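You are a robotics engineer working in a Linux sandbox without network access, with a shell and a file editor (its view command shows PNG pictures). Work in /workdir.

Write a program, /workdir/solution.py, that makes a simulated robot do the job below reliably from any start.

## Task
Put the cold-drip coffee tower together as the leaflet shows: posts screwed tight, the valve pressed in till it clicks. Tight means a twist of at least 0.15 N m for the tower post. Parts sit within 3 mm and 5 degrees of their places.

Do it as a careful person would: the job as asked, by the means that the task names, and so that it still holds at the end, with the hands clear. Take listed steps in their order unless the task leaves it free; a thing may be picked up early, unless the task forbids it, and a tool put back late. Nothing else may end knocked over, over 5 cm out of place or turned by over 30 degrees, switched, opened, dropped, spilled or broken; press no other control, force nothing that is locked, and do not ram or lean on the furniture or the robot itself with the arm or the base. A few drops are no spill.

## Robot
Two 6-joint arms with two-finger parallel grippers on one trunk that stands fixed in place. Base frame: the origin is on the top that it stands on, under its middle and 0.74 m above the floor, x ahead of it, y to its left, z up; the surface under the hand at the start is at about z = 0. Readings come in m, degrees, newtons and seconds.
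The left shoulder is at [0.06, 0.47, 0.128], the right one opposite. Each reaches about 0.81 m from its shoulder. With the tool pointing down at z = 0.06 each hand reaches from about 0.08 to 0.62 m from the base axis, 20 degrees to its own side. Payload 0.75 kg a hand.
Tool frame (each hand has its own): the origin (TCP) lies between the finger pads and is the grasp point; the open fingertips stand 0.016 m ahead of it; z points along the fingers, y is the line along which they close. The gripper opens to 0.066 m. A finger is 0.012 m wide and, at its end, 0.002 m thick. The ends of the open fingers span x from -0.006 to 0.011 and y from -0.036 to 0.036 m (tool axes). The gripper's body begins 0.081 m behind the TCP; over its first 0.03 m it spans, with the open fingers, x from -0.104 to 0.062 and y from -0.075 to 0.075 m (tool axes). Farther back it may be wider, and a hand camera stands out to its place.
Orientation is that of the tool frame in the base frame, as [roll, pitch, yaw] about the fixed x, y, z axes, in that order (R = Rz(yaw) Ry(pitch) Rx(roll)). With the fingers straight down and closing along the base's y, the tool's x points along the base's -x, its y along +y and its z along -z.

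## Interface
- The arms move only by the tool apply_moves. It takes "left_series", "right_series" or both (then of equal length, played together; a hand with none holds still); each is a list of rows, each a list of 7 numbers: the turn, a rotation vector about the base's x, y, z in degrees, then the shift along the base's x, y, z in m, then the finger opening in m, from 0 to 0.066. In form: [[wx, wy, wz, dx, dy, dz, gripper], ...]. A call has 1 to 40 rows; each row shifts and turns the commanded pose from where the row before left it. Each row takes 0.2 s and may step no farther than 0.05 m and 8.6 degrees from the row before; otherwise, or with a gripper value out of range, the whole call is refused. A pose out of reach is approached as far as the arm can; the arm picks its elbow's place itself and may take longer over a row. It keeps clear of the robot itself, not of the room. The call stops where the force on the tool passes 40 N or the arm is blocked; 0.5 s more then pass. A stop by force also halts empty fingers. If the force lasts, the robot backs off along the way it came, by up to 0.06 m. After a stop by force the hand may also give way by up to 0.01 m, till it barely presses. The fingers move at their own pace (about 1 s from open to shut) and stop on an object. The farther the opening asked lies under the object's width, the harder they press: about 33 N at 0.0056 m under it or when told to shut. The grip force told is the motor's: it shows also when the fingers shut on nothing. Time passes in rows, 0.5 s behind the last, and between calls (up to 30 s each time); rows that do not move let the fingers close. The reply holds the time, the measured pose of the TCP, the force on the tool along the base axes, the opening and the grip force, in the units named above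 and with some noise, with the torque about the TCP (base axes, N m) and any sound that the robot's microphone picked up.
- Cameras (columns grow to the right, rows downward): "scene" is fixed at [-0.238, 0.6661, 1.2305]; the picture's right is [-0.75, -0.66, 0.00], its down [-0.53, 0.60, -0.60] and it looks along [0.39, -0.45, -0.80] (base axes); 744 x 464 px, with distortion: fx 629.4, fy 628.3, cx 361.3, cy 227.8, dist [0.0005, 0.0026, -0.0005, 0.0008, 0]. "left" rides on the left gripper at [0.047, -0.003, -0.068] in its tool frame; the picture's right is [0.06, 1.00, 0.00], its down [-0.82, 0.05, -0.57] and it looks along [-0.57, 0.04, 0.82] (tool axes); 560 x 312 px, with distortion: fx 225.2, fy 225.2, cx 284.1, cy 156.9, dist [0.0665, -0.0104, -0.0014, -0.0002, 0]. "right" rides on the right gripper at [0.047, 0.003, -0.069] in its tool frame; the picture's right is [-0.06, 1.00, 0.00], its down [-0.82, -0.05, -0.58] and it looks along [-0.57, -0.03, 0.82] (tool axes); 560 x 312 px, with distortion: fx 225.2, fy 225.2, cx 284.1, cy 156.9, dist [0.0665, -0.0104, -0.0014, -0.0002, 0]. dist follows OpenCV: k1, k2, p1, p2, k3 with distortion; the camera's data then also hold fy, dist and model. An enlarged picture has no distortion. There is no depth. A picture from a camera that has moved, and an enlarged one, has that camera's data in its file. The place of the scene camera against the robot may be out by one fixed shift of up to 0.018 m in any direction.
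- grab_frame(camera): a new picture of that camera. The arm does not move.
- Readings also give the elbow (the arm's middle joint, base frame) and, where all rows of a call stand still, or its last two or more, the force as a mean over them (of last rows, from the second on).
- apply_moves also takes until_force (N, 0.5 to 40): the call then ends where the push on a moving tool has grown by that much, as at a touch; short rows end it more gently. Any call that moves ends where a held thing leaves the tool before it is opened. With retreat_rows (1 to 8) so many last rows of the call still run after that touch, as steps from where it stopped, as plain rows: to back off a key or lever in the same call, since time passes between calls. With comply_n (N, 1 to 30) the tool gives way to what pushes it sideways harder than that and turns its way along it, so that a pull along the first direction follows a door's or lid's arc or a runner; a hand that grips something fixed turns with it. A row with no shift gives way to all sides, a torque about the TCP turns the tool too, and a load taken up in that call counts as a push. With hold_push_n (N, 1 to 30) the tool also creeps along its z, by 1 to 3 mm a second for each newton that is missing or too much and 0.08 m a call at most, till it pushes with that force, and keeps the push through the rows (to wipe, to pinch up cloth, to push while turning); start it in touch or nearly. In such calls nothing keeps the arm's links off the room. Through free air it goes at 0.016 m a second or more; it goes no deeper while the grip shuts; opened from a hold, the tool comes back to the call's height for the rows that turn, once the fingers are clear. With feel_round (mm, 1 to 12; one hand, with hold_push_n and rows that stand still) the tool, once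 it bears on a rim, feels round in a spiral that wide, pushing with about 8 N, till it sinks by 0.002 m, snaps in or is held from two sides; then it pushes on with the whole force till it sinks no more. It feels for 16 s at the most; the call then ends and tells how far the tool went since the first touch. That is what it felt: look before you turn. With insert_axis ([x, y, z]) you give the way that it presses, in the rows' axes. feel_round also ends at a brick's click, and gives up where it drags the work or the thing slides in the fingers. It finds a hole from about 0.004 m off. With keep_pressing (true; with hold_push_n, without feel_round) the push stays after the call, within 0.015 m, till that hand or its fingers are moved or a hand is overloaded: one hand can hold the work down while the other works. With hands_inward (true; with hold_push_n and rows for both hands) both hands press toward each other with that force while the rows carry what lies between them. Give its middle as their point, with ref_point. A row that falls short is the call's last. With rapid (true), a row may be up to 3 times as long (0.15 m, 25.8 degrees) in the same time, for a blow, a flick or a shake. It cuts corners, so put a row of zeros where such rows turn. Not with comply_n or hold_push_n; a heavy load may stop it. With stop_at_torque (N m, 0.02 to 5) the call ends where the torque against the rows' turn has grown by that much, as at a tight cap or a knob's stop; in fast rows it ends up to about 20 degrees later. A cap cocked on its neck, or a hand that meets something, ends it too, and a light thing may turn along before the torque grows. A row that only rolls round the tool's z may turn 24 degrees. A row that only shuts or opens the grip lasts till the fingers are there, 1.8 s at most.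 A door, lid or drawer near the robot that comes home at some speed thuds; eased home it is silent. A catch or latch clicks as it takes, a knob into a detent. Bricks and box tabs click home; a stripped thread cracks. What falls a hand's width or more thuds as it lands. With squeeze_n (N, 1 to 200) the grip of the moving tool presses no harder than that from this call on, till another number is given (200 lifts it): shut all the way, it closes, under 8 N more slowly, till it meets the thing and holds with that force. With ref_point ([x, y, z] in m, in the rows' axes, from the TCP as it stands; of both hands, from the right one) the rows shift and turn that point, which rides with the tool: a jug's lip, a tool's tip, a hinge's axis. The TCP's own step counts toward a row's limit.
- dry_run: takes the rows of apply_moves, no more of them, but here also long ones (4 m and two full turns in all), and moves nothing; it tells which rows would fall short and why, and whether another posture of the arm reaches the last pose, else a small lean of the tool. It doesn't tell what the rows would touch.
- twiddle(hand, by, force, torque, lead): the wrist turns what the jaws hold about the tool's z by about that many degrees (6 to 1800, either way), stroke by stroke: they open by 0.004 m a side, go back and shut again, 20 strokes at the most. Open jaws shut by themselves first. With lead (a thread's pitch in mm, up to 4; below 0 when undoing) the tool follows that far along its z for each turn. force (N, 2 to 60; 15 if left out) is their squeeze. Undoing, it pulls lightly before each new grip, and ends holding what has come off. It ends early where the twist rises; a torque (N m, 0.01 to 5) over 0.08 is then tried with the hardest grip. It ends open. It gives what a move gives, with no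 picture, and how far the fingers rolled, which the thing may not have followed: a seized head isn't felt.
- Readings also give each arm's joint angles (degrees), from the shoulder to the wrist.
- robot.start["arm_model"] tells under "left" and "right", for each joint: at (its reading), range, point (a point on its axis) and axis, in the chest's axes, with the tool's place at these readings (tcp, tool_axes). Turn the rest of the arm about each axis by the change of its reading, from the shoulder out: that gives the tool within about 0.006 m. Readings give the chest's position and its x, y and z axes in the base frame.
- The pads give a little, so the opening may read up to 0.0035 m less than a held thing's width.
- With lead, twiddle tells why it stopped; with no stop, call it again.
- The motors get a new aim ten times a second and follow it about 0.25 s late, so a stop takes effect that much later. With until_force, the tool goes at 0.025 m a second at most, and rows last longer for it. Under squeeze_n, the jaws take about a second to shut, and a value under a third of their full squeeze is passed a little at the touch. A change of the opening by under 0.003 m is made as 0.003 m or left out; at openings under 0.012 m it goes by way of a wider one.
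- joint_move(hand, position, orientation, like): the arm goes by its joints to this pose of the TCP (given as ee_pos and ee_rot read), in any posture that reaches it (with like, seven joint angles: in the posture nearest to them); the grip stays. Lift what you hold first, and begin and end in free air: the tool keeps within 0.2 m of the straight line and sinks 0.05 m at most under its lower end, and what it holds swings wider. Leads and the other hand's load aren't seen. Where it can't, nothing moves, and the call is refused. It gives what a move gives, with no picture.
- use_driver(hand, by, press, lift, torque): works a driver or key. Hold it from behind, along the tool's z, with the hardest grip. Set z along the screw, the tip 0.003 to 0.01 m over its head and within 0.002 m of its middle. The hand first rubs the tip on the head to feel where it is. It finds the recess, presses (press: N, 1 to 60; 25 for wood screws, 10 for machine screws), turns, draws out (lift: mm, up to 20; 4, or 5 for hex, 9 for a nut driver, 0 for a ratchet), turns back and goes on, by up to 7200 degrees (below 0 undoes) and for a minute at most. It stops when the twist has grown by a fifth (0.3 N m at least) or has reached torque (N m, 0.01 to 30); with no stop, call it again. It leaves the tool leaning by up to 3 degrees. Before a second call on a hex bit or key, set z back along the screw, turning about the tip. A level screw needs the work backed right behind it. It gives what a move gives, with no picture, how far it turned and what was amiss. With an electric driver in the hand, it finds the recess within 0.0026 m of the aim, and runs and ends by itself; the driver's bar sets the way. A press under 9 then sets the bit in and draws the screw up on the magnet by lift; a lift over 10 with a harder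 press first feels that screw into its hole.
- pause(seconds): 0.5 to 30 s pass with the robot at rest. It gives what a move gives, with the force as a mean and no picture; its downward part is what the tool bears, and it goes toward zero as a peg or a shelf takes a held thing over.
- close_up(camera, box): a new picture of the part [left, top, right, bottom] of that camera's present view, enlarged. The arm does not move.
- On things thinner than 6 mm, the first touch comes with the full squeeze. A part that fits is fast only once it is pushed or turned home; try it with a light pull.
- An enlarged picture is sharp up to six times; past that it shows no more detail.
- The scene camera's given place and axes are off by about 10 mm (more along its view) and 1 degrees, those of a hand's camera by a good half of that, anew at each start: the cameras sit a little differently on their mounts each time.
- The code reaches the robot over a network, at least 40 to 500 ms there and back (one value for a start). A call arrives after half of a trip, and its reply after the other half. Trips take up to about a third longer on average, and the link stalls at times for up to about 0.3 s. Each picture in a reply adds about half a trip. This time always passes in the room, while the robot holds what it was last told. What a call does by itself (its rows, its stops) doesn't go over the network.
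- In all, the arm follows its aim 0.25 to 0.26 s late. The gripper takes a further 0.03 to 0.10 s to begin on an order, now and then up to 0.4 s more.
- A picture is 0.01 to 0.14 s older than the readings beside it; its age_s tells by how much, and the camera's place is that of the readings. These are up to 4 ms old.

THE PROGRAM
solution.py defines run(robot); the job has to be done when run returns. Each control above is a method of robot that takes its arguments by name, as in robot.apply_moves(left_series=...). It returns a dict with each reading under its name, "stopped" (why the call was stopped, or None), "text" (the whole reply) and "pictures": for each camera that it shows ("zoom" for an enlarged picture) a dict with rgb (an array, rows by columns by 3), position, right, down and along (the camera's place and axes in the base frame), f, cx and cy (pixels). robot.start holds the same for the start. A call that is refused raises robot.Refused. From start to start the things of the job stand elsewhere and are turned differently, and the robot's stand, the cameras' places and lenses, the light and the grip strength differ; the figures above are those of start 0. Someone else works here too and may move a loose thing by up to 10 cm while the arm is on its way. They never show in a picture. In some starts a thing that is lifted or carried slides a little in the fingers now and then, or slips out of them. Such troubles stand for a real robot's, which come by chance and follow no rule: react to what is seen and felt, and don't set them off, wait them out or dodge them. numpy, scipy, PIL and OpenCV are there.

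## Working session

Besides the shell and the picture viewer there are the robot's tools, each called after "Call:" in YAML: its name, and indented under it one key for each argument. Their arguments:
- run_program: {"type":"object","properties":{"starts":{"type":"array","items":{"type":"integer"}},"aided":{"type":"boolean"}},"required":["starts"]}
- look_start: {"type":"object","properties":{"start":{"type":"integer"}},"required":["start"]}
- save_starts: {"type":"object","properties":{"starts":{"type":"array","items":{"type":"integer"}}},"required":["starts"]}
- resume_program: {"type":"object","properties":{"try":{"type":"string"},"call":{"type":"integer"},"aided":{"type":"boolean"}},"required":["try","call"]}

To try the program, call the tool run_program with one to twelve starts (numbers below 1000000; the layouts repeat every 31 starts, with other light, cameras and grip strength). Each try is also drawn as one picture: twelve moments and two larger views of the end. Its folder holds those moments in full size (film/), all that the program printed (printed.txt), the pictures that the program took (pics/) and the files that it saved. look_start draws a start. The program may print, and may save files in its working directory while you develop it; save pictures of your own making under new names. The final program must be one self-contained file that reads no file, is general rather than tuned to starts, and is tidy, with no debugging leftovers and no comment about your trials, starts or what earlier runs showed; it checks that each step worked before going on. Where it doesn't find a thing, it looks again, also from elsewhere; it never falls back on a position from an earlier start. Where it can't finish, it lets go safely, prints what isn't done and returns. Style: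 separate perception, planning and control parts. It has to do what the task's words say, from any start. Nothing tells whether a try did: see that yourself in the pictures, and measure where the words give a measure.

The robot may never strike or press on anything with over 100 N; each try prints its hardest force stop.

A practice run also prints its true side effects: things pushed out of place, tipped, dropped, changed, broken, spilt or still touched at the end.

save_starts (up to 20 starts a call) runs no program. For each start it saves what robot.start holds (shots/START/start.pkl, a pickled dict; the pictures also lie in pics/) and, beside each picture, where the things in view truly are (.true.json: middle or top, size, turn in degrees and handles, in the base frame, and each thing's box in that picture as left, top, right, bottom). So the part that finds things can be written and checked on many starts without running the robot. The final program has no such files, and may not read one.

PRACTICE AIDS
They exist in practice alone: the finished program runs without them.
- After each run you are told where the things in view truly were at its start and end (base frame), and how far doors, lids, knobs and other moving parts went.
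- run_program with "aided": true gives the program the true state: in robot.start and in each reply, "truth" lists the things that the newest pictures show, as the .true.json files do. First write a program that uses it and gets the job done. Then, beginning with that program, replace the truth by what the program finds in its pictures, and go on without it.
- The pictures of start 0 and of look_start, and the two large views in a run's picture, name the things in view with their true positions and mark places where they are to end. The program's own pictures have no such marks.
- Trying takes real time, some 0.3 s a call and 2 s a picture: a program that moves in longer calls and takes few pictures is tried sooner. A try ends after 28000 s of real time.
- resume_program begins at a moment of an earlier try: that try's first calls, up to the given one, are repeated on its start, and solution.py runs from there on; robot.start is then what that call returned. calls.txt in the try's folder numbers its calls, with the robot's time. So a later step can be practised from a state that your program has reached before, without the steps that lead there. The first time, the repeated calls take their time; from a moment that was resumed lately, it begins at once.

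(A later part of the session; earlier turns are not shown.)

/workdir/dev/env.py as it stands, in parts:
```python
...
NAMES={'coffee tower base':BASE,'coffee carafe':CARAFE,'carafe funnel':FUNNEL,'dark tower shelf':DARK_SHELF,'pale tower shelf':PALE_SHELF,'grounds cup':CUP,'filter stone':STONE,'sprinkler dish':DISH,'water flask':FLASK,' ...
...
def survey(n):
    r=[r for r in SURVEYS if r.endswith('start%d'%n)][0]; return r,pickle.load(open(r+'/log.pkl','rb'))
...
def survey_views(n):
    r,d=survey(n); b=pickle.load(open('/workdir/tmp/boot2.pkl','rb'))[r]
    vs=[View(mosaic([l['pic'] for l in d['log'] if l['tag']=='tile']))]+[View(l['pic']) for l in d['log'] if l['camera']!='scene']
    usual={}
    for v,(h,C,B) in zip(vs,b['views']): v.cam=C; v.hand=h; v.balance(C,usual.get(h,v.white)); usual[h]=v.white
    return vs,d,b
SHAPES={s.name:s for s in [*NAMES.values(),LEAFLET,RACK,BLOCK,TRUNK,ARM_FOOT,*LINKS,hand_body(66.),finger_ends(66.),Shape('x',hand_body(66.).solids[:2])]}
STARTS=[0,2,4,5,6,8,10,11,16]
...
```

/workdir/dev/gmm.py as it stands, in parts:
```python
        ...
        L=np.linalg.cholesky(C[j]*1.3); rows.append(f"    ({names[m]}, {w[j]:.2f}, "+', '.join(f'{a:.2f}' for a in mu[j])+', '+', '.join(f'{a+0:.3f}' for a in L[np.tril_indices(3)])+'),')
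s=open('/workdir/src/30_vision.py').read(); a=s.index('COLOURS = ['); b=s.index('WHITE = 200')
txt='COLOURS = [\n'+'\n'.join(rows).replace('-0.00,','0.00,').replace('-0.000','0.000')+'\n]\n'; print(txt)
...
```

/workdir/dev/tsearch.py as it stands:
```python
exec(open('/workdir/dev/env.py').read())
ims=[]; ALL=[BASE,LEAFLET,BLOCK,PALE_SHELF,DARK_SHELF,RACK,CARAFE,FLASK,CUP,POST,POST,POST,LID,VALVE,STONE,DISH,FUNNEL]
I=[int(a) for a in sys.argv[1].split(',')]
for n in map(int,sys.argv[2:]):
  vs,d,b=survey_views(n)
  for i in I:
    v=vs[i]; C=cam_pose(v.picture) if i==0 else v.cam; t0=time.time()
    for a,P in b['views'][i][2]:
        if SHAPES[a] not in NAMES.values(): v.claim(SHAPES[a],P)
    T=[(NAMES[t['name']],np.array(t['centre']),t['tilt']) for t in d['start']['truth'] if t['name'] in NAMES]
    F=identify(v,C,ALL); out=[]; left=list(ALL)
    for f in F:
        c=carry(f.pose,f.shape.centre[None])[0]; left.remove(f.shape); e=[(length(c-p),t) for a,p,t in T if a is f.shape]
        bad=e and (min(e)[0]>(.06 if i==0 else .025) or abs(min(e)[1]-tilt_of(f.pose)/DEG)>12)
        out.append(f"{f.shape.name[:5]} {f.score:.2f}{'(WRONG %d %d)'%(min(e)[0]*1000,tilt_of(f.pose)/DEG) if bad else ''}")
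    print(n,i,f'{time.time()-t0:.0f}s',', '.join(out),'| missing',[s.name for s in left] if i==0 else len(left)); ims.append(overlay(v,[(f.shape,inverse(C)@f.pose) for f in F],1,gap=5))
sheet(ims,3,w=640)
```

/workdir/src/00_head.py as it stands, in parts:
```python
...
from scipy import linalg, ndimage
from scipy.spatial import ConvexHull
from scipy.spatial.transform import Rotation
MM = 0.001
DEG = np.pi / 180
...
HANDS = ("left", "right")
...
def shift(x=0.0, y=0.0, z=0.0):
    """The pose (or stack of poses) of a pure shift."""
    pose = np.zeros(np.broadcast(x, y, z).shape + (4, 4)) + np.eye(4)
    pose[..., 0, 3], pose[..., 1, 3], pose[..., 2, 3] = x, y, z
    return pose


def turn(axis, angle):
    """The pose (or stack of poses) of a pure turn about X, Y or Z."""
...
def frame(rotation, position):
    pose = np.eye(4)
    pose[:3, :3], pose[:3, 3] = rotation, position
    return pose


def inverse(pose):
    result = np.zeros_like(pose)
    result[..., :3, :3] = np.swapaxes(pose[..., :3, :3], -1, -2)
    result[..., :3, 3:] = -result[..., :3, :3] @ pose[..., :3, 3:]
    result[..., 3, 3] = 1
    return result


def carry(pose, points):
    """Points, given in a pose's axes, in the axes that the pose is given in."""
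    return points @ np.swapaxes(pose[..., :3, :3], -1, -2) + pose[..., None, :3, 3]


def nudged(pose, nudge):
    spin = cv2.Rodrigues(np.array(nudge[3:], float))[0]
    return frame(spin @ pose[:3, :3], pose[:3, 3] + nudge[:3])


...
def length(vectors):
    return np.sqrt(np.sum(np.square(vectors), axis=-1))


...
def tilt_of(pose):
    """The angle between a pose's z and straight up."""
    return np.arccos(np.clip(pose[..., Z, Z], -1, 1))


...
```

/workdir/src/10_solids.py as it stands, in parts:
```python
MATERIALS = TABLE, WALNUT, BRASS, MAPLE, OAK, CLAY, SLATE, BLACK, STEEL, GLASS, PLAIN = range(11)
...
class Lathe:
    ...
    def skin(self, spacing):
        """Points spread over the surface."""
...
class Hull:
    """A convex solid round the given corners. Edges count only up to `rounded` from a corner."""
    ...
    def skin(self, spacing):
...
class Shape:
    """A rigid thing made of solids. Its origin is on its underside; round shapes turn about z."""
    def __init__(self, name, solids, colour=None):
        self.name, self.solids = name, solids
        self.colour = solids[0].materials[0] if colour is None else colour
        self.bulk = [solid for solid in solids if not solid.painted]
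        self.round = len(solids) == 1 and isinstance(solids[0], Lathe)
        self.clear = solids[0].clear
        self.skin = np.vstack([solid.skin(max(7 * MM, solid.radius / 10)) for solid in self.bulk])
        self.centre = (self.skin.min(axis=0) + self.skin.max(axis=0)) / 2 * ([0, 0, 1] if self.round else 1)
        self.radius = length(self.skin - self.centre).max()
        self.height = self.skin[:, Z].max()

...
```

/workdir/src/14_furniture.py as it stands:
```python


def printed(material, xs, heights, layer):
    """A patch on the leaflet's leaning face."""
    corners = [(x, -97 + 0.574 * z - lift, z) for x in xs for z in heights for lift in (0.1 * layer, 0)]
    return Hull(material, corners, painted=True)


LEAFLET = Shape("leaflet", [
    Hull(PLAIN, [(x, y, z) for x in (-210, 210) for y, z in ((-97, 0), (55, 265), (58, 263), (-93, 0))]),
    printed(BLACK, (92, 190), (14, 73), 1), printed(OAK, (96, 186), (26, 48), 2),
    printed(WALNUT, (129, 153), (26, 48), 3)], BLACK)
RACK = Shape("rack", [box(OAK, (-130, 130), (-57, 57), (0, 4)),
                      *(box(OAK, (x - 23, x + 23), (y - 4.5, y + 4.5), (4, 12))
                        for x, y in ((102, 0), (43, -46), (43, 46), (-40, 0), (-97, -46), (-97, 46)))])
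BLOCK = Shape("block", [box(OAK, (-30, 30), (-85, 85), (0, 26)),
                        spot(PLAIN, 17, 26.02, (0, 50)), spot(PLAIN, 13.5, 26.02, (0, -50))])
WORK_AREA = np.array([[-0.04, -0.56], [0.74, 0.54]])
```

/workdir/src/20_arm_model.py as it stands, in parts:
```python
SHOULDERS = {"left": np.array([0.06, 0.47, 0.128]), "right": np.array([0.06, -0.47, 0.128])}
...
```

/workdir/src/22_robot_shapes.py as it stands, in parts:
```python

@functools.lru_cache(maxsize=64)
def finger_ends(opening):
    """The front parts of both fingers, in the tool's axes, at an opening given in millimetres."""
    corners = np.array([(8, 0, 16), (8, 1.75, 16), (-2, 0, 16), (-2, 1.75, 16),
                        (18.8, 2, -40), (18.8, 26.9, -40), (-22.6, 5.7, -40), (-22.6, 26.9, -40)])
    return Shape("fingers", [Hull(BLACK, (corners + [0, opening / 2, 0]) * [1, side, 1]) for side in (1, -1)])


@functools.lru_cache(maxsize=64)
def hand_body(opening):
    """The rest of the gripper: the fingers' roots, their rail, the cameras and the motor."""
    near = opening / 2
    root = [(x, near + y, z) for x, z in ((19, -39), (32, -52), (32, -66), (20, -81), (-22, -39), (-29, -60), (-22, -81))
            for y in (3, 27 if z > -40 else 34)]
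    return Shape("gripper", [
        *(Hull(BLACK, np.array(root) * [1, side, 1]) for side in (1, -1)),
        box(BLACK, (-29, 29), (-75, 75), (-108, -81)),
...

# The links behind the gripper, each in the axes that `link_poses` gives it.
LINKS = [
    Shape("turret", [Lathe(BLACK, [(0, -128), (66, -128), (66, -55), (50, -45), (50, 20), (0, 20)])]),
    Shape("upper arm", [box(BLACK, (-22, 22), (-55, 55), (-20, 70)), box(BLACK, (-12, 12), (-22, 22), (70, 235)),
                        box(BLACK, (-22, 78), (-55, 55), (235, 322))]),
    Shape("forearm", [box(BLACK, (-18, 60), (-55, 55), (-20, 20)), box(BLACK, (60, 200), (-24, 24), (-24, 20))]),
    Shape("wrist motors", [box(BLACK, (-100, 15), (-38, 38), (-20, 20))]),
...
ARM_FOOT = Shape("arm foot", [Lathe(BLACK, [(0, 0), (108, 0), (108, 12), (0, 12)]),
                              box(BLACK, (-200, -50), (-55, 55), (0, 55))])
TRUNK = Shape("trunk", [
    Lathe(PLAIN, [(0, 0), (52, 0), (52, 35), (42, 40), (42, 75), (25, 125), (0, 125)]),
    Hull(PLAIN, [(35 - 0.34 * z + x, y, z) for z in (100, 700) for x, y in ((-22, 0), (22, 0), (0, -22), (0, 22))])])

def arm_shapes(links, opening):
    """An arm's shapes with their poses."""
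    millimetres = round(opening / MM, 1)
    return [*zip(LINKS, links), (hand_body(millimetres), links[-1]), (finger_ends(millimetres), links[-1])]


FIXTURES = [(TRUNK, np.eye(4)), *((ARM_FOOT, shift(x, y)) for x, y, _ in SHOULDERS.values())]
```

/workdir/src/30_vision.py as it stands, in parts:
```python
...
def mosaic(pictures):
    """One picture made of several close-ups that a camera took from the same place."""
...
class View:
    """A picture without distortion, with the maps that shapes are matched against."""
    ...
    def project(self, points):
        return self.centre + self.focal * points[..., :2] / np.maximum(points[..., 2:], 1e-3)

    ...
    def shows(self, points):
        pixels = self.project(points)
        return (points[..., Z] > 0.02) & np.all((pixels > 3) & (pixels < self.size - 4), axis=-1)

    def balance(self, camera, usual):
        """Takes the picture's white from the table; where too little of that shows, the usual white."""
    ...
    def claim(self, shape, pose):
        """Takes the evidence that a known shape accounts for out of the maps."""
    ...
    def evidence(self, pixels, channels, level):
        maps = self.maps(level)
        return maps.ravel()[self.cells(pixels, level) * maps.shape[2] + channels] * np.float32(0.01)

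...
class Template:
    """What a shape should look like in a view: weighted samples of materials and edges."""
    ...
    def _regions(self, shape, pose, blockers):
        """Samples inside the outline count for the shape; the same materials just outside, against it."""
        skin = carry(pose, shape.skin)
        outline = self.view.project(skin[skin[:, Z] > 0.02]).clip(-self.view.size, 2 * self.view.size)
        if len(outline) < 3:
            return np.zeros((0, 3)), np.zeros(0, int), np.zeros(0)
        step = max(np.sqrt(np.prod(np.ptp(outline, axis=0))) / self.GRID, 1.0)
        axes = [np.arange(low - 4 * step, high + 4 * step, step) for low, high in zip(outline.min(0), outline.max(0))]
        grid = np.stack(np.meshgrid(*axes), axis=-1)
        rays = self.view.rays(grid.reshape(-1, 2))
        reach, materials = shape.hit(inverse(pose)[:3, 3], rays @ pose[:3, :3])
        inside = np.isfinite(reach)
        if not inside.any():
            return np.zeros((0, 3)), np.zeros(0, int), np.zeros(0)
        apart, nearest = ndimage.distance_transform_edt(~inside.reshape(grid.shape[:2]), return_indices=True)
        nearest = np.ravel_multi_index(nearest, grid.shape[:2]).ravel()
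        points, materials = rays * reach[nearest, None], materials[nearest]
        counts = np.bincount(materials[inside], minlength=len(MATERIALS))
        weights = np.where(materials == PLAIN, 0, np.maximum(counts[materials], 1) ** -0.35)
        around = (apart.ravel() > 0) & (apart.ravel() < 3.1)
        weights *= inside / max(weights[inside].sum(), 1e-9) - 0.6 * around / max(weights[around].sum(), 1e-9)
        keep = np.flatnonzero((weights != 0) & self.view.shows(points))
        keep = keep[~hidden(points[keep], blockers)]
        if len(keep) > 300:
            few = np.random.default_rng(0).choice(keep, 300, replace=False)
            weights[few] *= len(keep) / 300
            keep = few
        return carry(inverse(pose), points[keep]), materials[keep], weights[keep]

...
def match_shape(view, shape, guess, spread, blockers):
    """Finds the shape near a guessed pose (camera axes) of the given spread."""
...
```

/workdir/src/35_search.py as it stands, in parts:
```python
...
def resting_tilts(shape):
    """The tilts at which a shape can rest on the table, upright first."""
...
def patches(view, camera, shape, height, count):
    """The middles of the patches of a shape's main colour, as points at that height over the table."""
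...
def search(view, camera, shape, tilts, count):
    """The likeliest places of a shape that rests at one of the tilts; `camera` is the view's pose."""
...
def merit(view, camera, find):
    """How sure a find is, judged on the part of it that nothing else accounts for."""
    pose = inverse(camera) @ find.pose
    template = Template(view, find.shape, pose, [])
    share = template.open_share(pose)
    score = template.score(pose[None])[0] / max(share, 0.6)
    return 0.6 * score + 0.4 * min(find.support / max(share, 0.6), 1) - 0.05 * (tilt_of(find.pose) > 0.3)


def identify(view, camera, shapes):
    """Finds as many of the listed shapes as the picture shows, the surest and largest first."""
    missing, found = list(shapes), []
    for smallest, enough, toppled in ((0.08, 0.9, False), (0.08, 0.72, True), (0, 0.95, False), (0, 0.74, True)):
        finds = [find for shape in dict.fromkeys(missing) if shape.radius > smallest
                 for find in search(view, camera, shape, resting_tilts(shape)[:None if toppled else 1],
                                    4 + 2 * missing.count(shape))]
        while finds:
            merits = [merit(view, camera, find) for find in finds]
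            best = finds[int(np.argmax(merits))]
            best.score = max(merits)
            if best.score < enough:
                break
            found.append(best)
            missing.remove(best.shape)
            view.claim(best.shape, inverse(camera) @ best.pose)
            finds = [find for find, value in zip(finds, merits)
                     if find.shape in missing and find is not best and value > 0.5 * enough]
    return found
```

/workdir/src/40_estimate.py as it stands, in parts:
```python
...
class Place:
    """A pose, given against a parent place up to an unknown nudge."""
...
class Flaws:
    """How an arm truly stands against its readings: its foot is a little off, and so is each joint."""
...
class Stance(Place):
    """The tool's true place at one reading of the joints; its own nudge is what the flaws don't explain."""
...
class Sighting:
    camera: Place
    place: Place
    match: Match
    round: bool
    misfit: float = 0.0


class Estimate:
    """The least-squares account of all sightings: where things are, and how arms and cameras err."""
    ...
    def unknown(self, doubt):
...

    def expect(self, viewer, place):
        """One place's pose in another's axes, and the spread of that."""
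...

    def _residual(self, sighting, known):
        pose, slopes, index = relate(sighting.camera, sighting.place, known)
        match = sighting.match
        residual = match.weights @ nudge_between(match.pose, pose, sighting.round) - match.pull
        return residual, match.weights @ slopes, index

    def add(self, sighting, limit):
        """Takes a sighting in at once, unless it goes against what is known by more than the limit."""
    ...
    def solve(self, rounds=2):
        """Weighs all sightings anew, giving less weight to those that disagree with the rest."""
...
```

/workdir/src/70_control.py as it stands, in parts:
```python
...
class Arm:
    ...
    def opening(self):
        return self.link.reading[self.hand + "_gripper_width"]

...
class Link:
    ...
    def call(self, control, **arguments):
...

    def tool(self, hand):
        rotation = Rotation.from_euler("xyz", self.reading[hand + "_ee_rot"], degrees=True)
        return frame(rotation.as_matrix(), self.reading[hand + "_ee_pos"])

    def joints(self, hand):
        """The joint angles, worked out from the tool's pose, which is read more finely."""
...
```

View /workdir/tmp/a.png

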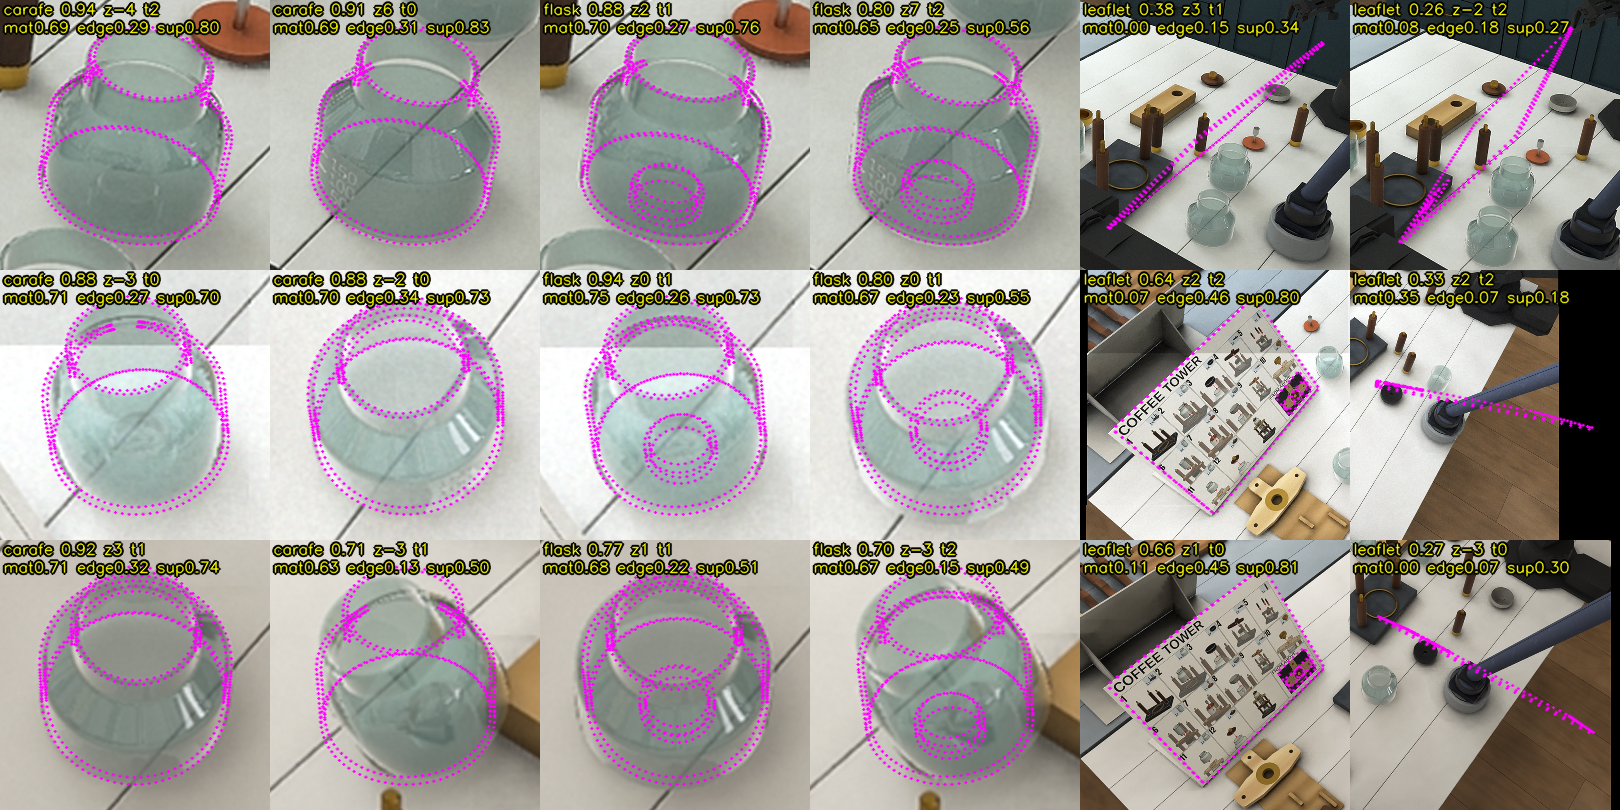

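```bash
cd /workdir && cat > /tmp/t0.py <<'E'
exec(open('/workdir/dev/env.py').read())
for n in (4,8,16):
    vs,d,b=survey_views(n); v=vs[0]; t=[t for l in [d['start']]+d['log'] for t in l['truth'] or [] if t['name']=='leaflet'][0]
    L=shift(t['centre'][0],t['centre'][1])@turn(Z,t['yaw']*DEG); g=inverse(v.cam)@L; T=Template(v,LEAFLET,g,[]); u=v.project(carry(g,T.points))
    for c in np.unique(T.channels):
        for sg in (1,-1):
            k=(T.channels==c)&(T.weights*sg>0)
            if k.any() and c<EDGE_CHANNEL: print(n,c,sg,k.sum(),T.weights[k].sum().round(2),np.array([v.evidence(u[k],m,T.level).mean() for m in MATERIALS])+.3)
    for a,P in b['views'][0][2]:
        if SHAPES[a] not in NAMES.values(): v.claim(SHAPES[a],P)
    print(patches(v,v.cam,LEAFLET,.04,12)[1][:,:2].tolist().__repr__()[:0],np.round(length(patches(v,v.cam,LEAFLET,.04,12)[1]-carry(L,LEAFLET.solids[1].centre[None])),2))
E
python3 /tmp/t0.py
```

```text
4 1 1 1 0.11 [0.   0.03 0.83 0.02 0.12 0.01 0.   0.   0.   0.   0.01]
4 4 1 5 0.31 [0.   0.02 0.22 0.5  0.27 0.   0.01 0.01 0.01 0.   0.01]
4 7 1 13 0.58 [0.03 0.05 0.06 0.11 0.05 0.   0.07 0.57 0.08 0.01 0.01]
 [0.07 0.3 ]
8 1 1 1 0.13 [0.   0.02 0.87 0.02 0.1  0.   0.   0.   0.   0.   0.01]
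8 4 1 4 0.32 [0.   0.01 0.19 0.31 0.2  0.   0.02 0.25 0.03 0.01 0.01]
8 7 1 9 0.55 [0.   0.04 0.12 0.15 0.15 0.   0.05 0.49 0.02 0.01 0.01]
 [0.4  0.03 0.04]
16 4 1 4 0.36 [0.01 0.08 0.2  0.51 0.22 0.   0.01 0.01 0.01 0.01 0.01]
16 7 1 10 0.64 [0.01 0.11 0.07 0.14 0.11 0.   0.07 0.46 0.05 0.01 0.01]
 [0.37 0.03 0.05 0.33]
```

```bash
cd /workdir && python3 - <<'E'
s=open('src/14_furniture.py').read()
s=s.replace('''printed(OAK, (96, 186), (26, 48), 2),
    printed(WALNUT, (129, 153), (26, 48), 3)]''','''printed(MAPLE, (96, 186), (25, 49), 2),
    printed(PLAIN, (121, 161), (14, 73), 3)]''')
open('src/14_furniture.py','w').write(s)
s=open('src/10_solids.py').read()
s=s.replace('''        self.centre = (self.skin.min''','''        self.coloured = np.vstack([solid.skin(solid.radius / 2) for solid in solids
                                   if set(solid.materials) != {PLAIN}] or [self.skin])
        self.centre = (self.skin.min''')
open('src/10_solids.py','w').write(s)
s=open('src/30_vision.py').read()
s=s.replace("        skin = carry(pose, shape.skin)\n        outline","        skin = carry(pose, shape.coloured)\n        outline")
open('src/30_vision.py','w').write(s)
s=open('src/35_search.py').read()
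s=s.replace("- 0.05 * (tilt_of(find.pose) > 0.3)","- 0.1 * (tilt_of(find.pose) > 0.3)")
a=s.index('def identify')
s=s[:a]+'''def surest(finds, shapes, enough):
    """The best find, once the listed shapes are shared out over the places where something was found."""
    centres = np.array([carry(find.pose, find.shape.centre[None])[0] for find in finds])
    sites = np.argmax(length(centres[:, None, :2] - centres[:, :2]) < 0.025, axis=1)
    margins = np.array([[(find.score - enough) * (find.shape is shape) for find in finds] for shape in shapes])
    table = np.stack([np.max(margins * (sites == site), axis=1).clip(0) for site in range(len(finds))], axis=1)
    row, site = max(zip(*linear_sum_assignment(table, maximize=True)), key=lambda pair: table[pair])
    return finds[np.argmax(margins[row] * (sites == site))] if table[row, site] > 0 else None


def identify(view, camera, shapes):
    """Finds as many of the listed shapes as the picture shows: large before small, upright before toppled."""
    missing, found = list(shapes), []
    for smallest, enough, toppled in ((0.08, 0.8, False), (0.08, 0.68, True), (0, 0.84, False), (0, 0.72, True)):
        finds = [find for shape in dict.fromkeys(missing) if shape.radius > smallest
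                 for find in search(view, camera, shape, resting_tilts(shape)[:None if toppled else 1],
                                    4 + 2 * missing.count(shape))]
        while finds:
            for find in finds:
                find.score = merit(view, camera, find)
            best = surest(finds, missing, enough)
            if best is None:
                break
            found.append(best)
            missing.remove(best.shape)
            view.claim(best.shape, inverse(camera) @ best.pose)
            finds = [find for find in finds if find.shape in missing and find is not best and find.score > 0.4]
    return found
'''
open('src/35_search.py','w').write(s)
E
sed -i 's/^from scipy.spatial import ConvexHull/from scipy.optimize import linear_sum_assignment\nfrom scipy.spatial import ConvexHull/' src/00_head.py
(python3 dev/tsearch.py 0 0 2 4 5 6 8 10 11 16 > tmp/o1.txt; cp tmp/a.png tmp/b.png) & python3 dev/tsearch.py 1,2,3,8,9,10 4 5 11 > tmp/o2.txt; wait; cat tmp/o1.txt tmp/o2.txt
```

```text
0 0 12s block 1.05, dark  1.02, base 0.96, leafl 0.82, pale  0.81, rack 0.82, valve 1.16, filte 1.10, sprin 1.08, lid 1.04, post 1.04, post 1.03, post 1.03, funne 1.02, caraf 0.97, flask 0.94, cup 0.92 | missing []
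2 0 15s dark  1.08, pale  1.08, block 1.05, base 0.99, rack 0.87, leafl 0.75, valve 1.18, post 1.14, funne 1.09, post 1.09, lid 1.09, post 1.06, filte 1.06, sprin 1.04, caraf 0.98, cup 0.93, flask 0.81 | missing []
4 0 16s dark  0.98, base 0.94, block 1.07, filte 1.10, post 1.04, lid 1.03, valve 1.01, cup 1.03, post 0.98, sprin 0.96, post 0.92, caraf 0.91, flask 0.88 | missing ['leaflet', 'pale shelf', 'rack', 'funnel']
5 0 13s pale  1.11, block 0.95, base 0.94, leafl 0.82, post 1.18, post 1.14, funne 1.06, filte 1.05(WRONG 61 1), sprin 1.05, post 1.04, lid 1.03, caraf 0.99, cup 0.87, valve 0.88, flask 0.85 | missing ['dark shelf', 'rack']
6 0 9s dark  1.23, pale  1.05, rack 0.99, base 0.94, block 0.91, leafl 0.82, valve 1.20, post 1.13(WRONG 167 1), lid 1.12, funne 1.12, filte 1.07, cup 1.01, post 1.00, caraf 0.99, sprin 0.98, flask 0.88, post 1.07 | missing []
8 0 16s dark  1.26, pale  1.16, base 1.08, block 1.04, leafl 0.80, rack 0.73, valve 1.13, post 1.13, filte 1.07, sprin 1.06, funne 1.05, post 1.03, lid 1.00, post 0.98, cup 0.93, flask 0.92, caraf 0.90 | missing []
10 0 14s dark  1.15, block 1.05, base 1.04, pale  1.02, rack 1.02, leafl 0.75, valve 1.20, lid 1.13, filte 1.13, funne 1.09, post 1.06, post 1.04, sprin 1.01, caraf 0.99, post 0.96, flask 0.95, cup 0.94 | missing []
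11 0 18s dark  1.23, pale  1.11, rack 0.96, base 0.94, post 0.99, filte 0.97, cup 0.95, post 0.98, lid 0.74 | missing ['leaflet', 'block', 'carafe', 'flask', 'post', 'valve', 'sprinkler dish', 'funnel']
16 0 20s pale  1.14, dark  1.14, base 1.05, block 1.01, leafl 0.83, valve 1.18, funne 1.14, filte 1.13, post 1.10, post 1.06, lid 1.04, sprin 1.03, post 1.02, caraf 0.92, flask 0.88, cup 0.83 | missing ['rack']
4 1 19s pale  1.20, dark  1.11, base 1.04, sprin 0.76(WRONG 554 90), cup 0.75 | missing 12
4 2 25s dark  1.09, pale  1.06, base 0.91, block 0.91, caraf 0.90, sprin 0.85(WRONG 557 99), cup 0.83, valve 0.78(WRONG 33 99) | missing 9
4 3 19s base 0.91, block 1.00, dark  0.77(WRONG 52 5), funne 1.13, caraf 0.91, post 0.91, sprin 0.90, filte 0.87, post 0.84, flask 0.84, post 0.83, cup 0.76, lid 0.74 | missing 4
4 8 10s block 1.02, post 1.07, post 1.06, lid 1.05, sprin 0.86 | missing 12
4 9 14s block 1.08, base 0.97, lid 1.07, filte 0.99, valve 0.96, post 0.95, post 0.91, post 0.90, cup 0.86 | missing 8
4 10 9s block 1.06, dark  0.98, base 0.87, pale  0.86, funne 0.99, caraf 0.98, filte 0.97, post 0.96, flask 0.94, post 0.81, sprin 0.80(WRONG 214 123) | missing 6
5 1 6s pale  1.13, rack 0.92, funne 1.00, sprin 0.93(WRONG 377 0), caraf 0.91, flask 0.72 | missing 11
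5 2 20s pale  1.11, rack 0.94, dark  0.86, block 0.85, funne 1.05, caraf 1.01 | missing 11
5 3 15s dark  1.30, block 0.93, base 0.82, funne 1.01, sprin 0.91, lid 0.91, post 0.80, flask 0.79, post 0.76, post 0.74 | missing 7
5 8 6s block 1.04, post 1.10, valve 1.05(WRONG 7 0), filte 1.04, post 1.02, caraf 0.93, sprin 0.90, cup 0.86 | missing 9
5 9 15s block 0.91, base 0.90, pale  0.86(WRONG 35 1), funne 1.12, post 1.09, filte 1.08, post 1.07, post 1.04, cup 0.96, caraf 0.93, sprin 0.86, valve 0.85(WRONG 20 0), flask 0.81 | missing 4
5 10 10s dark  1.07, base 0.98, block 0.88, pale  0.87, rack 0.92, funne 1.06, post 1.04, sprin 1.02, valve 0.88(WRONG 24 1), post 0.73 | missing 7
11 1 9s pale  1.16, block 0.80, funne 1.03, filte 1.01, caraf 0.97, sprin 0.77(WRONG 352 0) | missing 11
11 2 27s pale  0.83, block 0.84, funne 1.06, filte 0.99, caraf 0.95, valve 0.94, lid 0.89, post 0.74(WRONG 237 0) | missing 9
11 3 14s dark  1.19, base 1.08, funne 1.00, caraf 0.97, cup 0.96, lid 0.90, post 0.84 | missing 10
11 8 7s block 0.96, post 1.13, lid 1.05, sprin 1.04, filte 0.84, flask 0.83(WRONG 13 94) | missing 11
11 9 14s dark  1.03, block 0.94, base 0.70, valve 1.11, post 1.03, lid 1.03, filte 0.98, sprin 0.96, post 0.96, post 0.92, flask 0.90, cup 0.77 | missing 5
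11 10 10s dark  1.11, base 0.93, block 0.91, pale  0.81, rack 0.86, valve 1.17, post 1.07, caraf 1.04, sprin 1.03, post 1.02, funne 1.00, post 0.98, cup 0.86, lid 0.73(WRONG 24 133) | missing 3
```

```bash
cd /workdir && python3 - <<'E'
s=open('src/22_robot_shapes.py').read()
a=s.index('@functools.lru_cache(maxsize=64)\ndef hand_body'); b=s.index('# The links behind')
s=s[:a]+'''@functools.lru_cache(maxsize=64)
def finger_roots(opening):
    section = ((19, -39), (32, -52), (32, -66), (20, -81), (-22, -39), (-29, -60), (-22, -81))
    corners = np.array([(x, opening / 2 + y, z) for x, z in section for y in (3, 27 if z > -40 else 34)])
    return Shape("finger roots", [Hull(BLACK, corners * [1, side, 1]) for side in (1, -1)])


def fingers(opening):
    millimetres = round(opening / MM, 1)
    return finger_ends(millimetres), finger_roots(millimetres)


GRIPPER_BODY = Shape("gripper", [
    box(BLACK, (-29, 29), (-75, 75), (-108, -81)), box(BLACK, (-28, 28), (-25, 25), (-150, -108)),
    box(BLACK, (-105, -28), (-32, 32), (-135, -85)), box(BLACK, (28, 64), (-12, 12), (-95, -66))])
'''+s[b:]
a=s.index('def arm_shapes')
s=s[:a].rstrip('\n')+'''
FIXTURES = [(TRUNK, np.eye(4)), *((ARM_FOOT, shift(x, y)) for x, y, _ in SHOULDERS.values())]


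def arm_shapes(links, opening):
    """An arm's shapes with their poses; the fingers come last."""
    return [*zip(LINKS, links), *((shape, links[-1]) for shape in (GRIPPER_BODY, *fingers(opening)))]
'''
open('src/22_robot_shapes.py','w').write(s)
s=open('dev/env.py').read()
s=s.replace("SHAPES={s.name:s for s in [*NAMES.values(),LEAFLET,RACK,BLOCK,TRUNK,ARM_FOOT,*LINKS,hand_body(66.),finger_ends(66.),Shape('x',hand_body(66.).solids[:2])]}","SHAPES={s.name:s for s in [*NAMES.values(),LEAFLET,RACK,BLOCK,TRUNK,ARM_FOOT,*LINKS,GRIPPER_BODY,*fingers(.066)]}; SHAPES['x']=finger_roots(66.)")
open('dev/env.py','w').write(s)
E
cat > src/45_world.py <<'E'


def camera_pose(picture):
    left, _, right = np.linalg.svd(np.column_stack([picture["right"], picture["down"], picture["along"]]))
    return frame(left @ right, picture["position"])


def doubt(along, up, lean, spin):
    """A doubt about a pose, from millimetres along and across a level face and degrees of lean and spin."""
    return np.array([along * MM, along * MM, up * MM, lean * DEG, lean * DEG, spin * DEG])


class Camera:
    """A camera's mount, on the stand or on a hand, and its lens."""

    def __init__(self, name, link, estimate):
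        picture = link.reading["pictures"][name]
        self.lens = View(picture)
        self.white = self.lens.white
        self.mount = camera_pose(picture)
        if name in HANDS:
            self.mount = inverse(link.tool(name)) @ self.mount
        self.unknown = estimate.unknown(doubt(4.5, 7, 0.45, 0.45) if name in HANDS else doubt(13, 13, 0.9, 0.9))

    def box_round(self, points):
        """The part of the camera's view that shows the points (camera axes), in the view's proportions."""
        size = self.lens.size
        pixels = self.lens.project(points[points[:, Z] > 0.02]).clip(0, size)
        if len(pixels) == 0:
            return [0, 0, *size.tolist()]
        half = size / 2 * np.clip(1.15 * np.max(np.ptp(pixels, axis=0) / size), 1 / 6, 1)
        middle = np.clip((pixels.min(axis=0) + pixels.max(axis=0)) / 2, half, size - half)
        return np.concatenate([middle - half, middle + half]).round().astype(int).tolist()


@dataclass(eq=False)
class Thing:
    """A thing on the table, in a hand or seated on another thing; or one whose place is not known."""
    shape: Shape
    bearer: object = None       # None for the table, a hand's name, or a Thing
    nominal: np.ndarray = None  # the pose of its pivot in the bearer's axes
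    unknown: Unknown = None
    pivot: np.ndarray = None

    @property
    def known(self):
        return self.nominal is not None

    @property
    def seated(self):
        return isinstance(self.bearer, Thing)

    def place_on(self, parent):
        return Place(Place(parent, self.nominal, self.unknown), shift(*-self.pivot))

    @property
    def local(self):
        return self.place_on(None).pose


@dataclass(eq=False)
class Shot:
    """A view, with the places that the camera and the hands had when it was taken."""
    name: str
    view: View
    camera: Place
    stances: dict
    openings: dict


class World:
    """What is known of the things and of the robot's own flaws, and the means to find out more."""
    SLACK = np.diag(doubt(0.4, 0.4, 0.3, 0.3)) ** 2
    GATE = 45

    def __init__(self, link, shapes):
        self.link, self.estimate = link, Estimate()
        self.flaws = {hand: Flaws(hand, self.estimate) for hand in HANDS}
        self.cameras = {name: Camera(name, link, self.estimate) for name in ("scene", *HANDS)}
        self.things = [Thing(shape) for shape in shapes]
        self._stances = {}

    # Where things are

    def links(self, hand):
        return self.flaws[hand].links(self.link.joints(hand))

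    def tool(self, hand):
        return self.links(hand)[-1]

    def mount(self, name):
        return nudged(self.cameras[name].mount, self.cameras[name].unknown.value)

    def pose(self, thing):
        """The pose of a thing, a hand or (for None) the table."""
        if isinstance(thing, Thing):
            return self.pose(thing.bearer) @ thing.local
        return self.tool(thing) if thing else np.eye(4)

    def held_by(self, hand):
        return next((thing for thing in self.things if thing.bearer == hand), None)

    def root(self, thing):
        return self.root(thing.bearer) if thing.seated else thing

    def placed(self):
        return [thing for thing in self.things if self.root(thing).known]

    def lost(self):
        return [thing for thing in self.things if not thing.known]

    def assume(self, thing, pose, how_far, bearer=None, pivot=None):
        """Starts afresh on a thing's place: near this pose, borne by the bearer, turning about the pivot."""
        thing.bearer, thing.pivot = bearer, thing.shape.centre if pivot is None else pivot
        thing.nominal = inverse(self.pose(bearer)) @ pose @ shift(*thing.pivot)
        thing.unknown = self.estimate.unknown(how_far)

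    def assume_loose(self, thing, pose, along, spin=3):
        """As `assume`, for a thing that stands flat on the table or else lies some other way."""
        shelf_like = thing.shape in (DARK_SHELF, PALE_SHELF)
        if tilt_of(pose) < 7 * DEG and abs(pose[Z, 3]) < 10 * MM and not shelf_like:
            flat = shift(*pose[:2, 3]) @ turn(Z, np.arctan2(pose[Y, X], pose[X, X]))
            self.assume(thing, flat, doubt(along, 0.15, 0.08, spin), pivot=np.zeros(3))
        else:
            self.assume(thing, pose, doubt(along, min(along, 8), min(along, 6), max(spin, min(along, 6))))

    def loosen(self, thing, how_far):
        """Allows for a thing having moved a little on its bearer."""
        self.assume(thing, self.pose(thing), how_far, thing.bearer, thing.pivot)

    def forget(self, thing):
        thing.bearer = thing.nominal = None

    # Taking pictures

    def photograph(self, name, points=None):
        """A close-up round the points (base frame), or of all that the camera sees."""
        camera = self.cameras[name]
        to_camera = inverse(self.pose(name if name in HANDS else None) @ self.mount(name))
        box = camera.box_round(np.zeros((0, 3)) if points is None else carry(to_camera, points))
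        return self._shot(name, self.link.close_up(name, box))

    def panorama(self):
        """The whole work area as the scene camera sees it, put together from close-ups."""
        lens, pose = self.cameras["scene"].lens, self.mount("scene")
        corners = np.array(list(itertools.product(*WORK_AREA.T, (0, 0.12))))
        pixels = lens.project(carry(inverse(pose), corners)).clip(0, lens.size)
        low, span = pixels.min(axis=0), np.ptp(pixels, axis=0)
        magnification = 950 * length(pose[:3, 3] - corners.mean(axis=0)) / lens.focal
        counts = np.ceil(span * magnification / lens.size - 0.25).clip(1).astype(int)
        tile = np.minimum(lens.size * (np.max(span / counts / lens.size) + 0.01), lens.size)
        starts = np.linspace(low, low + span - tile, counts.max()).clip(0, lens.size - tile)
        starts = [np.linspace(starts[0, k], starts[-1, k], counts[k]) for k in (X, Y)]
        boxes = [np.concatenate([start, start + tile]).astype(int).tolist() for start in itertools.product(*starts)]
        return self._shot("scene", mosaic([self.link.close_up("scene", box) for box in boxes]))

    def _shot(self, name, picture):
        for hand in HANDS:
            q = self.link.joints(hand)
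            if hand not in self._stances or np.abs(q - self._stances[hand].q).max() > 0.2 * DEG:
                self._stances[hand] = Stance(self.flaws[hand], q, self.estimate)
        camera, view = self.cameras[name], View(picture)
        place = Place(self._stances.get(name), camera.mount, camera.unknown)
        view.balance(place.pose, camera.white)
        camera.white = view.white
        return Shot(name, view, place, dict(self._stances), {hand: self.link.opening(hand) for hand in HANDS})

    def _place(self, thing, shot):
        if isinstance(thing, Thing):
            return thing.place_on(self._place(thing.bearer, shot))
        return shot.stances.get(thing)

    def surroundings(self, shot, but=None):
        """The robot and the known things as shapes and poses in the shot's camera axes."""
        items = FIXTURES + [(thing.shape, self._place(thing, shot).pose) for thing in self.placed() if thing is not but]
        for hand, stance in shot.stances.items():
            shapes = arm_shapes(self.flaws[hand].links(stance.q), shot.openings[hand])
            items += shapes[-2:] if hand == shot.name else shapes
        to_camera = inverse(shot.camera.pose)
        return [(shape, to_camera @ pose) for shape, pose in items]

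    # Reading pictures

    def observe(self, shot, thing):
        """True if the shot shows the thing where it is expected, False if not, None if it can't tell."""
        place, shape = self._place(thing, shot), thing.shape
        guess, spread = self.estimate.expect(shot.camera, place)
        points = carry(guess, shape.skin)
        if shot.view.shows(points).mean() < 0.2 or shot.view.focal * shape.radius < 13 * length(points[0]):
            return None
        blockers = [item for item in self.surroundings(shot, thing) if not item[0].clear]
        match = match_shape(shot.view, shape, guess, spread + self.SLACK, blockers)
        if match is None or match.share < 0.25:
            return None
        if match.support > 0.55 and self.estimate.add(Sighting(shot.camera, place, match, thing), self.GATE):
            return True
        return False if match.share > 0.55 else None

    def review(self, shot, first=()):
        """Observes all known things, the given ones first and the largest next; returns the verdicts."""
        things = sorted(self.placed(), key=lambda thing: (thing not in first, thing.shape.clear, -thing.shape.radius))
        furniture = (LEAFLET, RACK, BLOCK)
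        return {thing: self.observe(shot, thing) for thing in things if thing.shape not in furniture}

    def look(self, name, things, around=()):
        """Takes a close-up of the things and of the points around, and reviews it."""
        points = np.vstack([carry(self.pose(thing), thing.shape.skin) for thing in things] + list(around))
        shot = self.photograph(name, points)
        return shot, self.review(shot, things)

    def observe_fingers(self, shot):
        """Ties a hand's camera to its fingertips."""
        ends, roots = fingers(shot.openings[shot.name])
        stance = shot.stances[shot.name]
        guess, spread = self.estimate.expect(shot.camera, stance)
        match = match_shape(shot.view, ends, guess, spread + self.SLACK, [(roots, guess)])
        return bool(match and match.support > 0.5
                    and self.estimate.add(Sighting(shot.camera, stance, match, Thing(ends)), self.GATE))

    def find(self, shots, things=None, along=15):
        """Searches the shots for the lost things, and keeps each find that the shots bear out."""
        for shot in shots:
            lost = [thing for thing in things or self.things if not thing.known]
            if not lost:
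                return
            view = View(shot.view.picture)
            view.white = shot.view.white
            for shape, pose in self.surroundings(shot):
                view.claim(shape, pose)
            for find in identify(view, shot.camera.pose, [thing.shape for thing in lost]):
                thing = next(thing for thing in lost if thing.shape is find.shape and not thing.known)
                self.assume_loose(thing, find.pose, along)
                verdicts = [self.observe(other, thing) for other in sorted(shots, key=lambda other: other is not shot)]
                if verdicts.count(False) > max(verdicts.count(True) - 1, 0):
                    self.disown(thing)

    def disown(self, thing):
        """Forgets a find that turned out wrong, along with what was concluded from it."""
        self.estimate.sightings = [sighting for sighting in self.estimate.sightings
                                   if sighting.place.parent.unknown is not thing.unknown]
        self.forget(thing)
        self.estimate.solve(1)
E
python3 - <<'E'
s=open('/workdir/src/40_estimate.py').read()
s=s.replace("    round: bool\n","    thing: object\n").replace("sighting.round)","sighting.thing.shape.round)")
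open('/workdir/src/40_estimate.py','w').write(s)
s=open('/workdir/src/70_control.py').read()
s=s.replace('''        return self.link.reading[self.hand + "_gripper_width"]''','''        return self.link.opening(self.hand)''')
s=s.replace('''    def tool(self, hand):''','''    def close_up(self, camera, box):
        return self.call("close_up", camera=camera, box=box)["pictures"]["zoom"]

    def opening(self, hand):
        return self.reading[hand + "_gripper_width"]

    def tool(self, hand):''')
open('/workdir/src/70_control.py','w').write(s)
E
python3 -c "
exec(open('/workdir/dev/env.py').read())
r,d=survey(0); l=d['log'][9]; print({k:v for k,v in l['reading'].items() if k.startswith('left')}); print(l['pic']['position'].tolist(),l['pic']['right'].tolist()); print(l['reading']['text'][:900])"
```

```text
{'left_ee_pos': [0.1366, 0.1265, 0.3], 'left_ee_rot': [179.9, 24.5, 102.7], 'left_force': [-1.0, 1.7, -1.0], 'left_ft_torque': [0.19, 0.08, -0.02], 'left_gripper_width': 0.066, 'left_grasp_force': 0.1, 'left_joint angles': [77.6, -16.2, 0.0, 96.8, -0.3, 75.0, 0.3], 'left_elbow': [0.054, 0.496, 0.4328], "left joints allow a turn about the tool's z of": [170.0, -170.0]}
[0.1177, 0.1942, 0.3424] [0.962, 0.2721, -0.0216]
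clock: 26.5
left_ee_pos: [0.1366, 0.1265, 0.3]
left_ee_rot: [179.9, 24.5, 102.7]
left_force: [-1.0, 1.7, -1.0]
left_ft_torque: [0.19, 0.08, -0.02]
left_gripper_width: 0.066
left_grasp_force: 0.1
left_joint angles: [77.6, -16.2, 0.0, 96.8, -0.3, 75.0, 0.3]
left_elbow: [0.054, 0.496, 0.4328]
right_ee_pos: [0.2701, -0.5267, 0.1598]
right_ee_rot: [-179.9, 37.5, 165.0]
right_force: [2.7, -1.5, 2.5]
right_ft_torque: [0.06, 0.15, 0.02]
right_gripper_width: 0.066
right_grasp_force: 0.0
right_joint angles: [-15.0, -52.4, 0.0, 150.0, -0.3, 44.9, 0.2]
right_elbow: [-0.1341, -0.4178, 0.358]
left joints allow a turn about the tool's z of: [170.0, -170.0]
chest position: [0.0, -0.0, 0.1281]
chest axes: [[1.0, 0.0, 0.0], [0.0, 1.0, 0.0], [0.0, 0.0, 1.0]]
```

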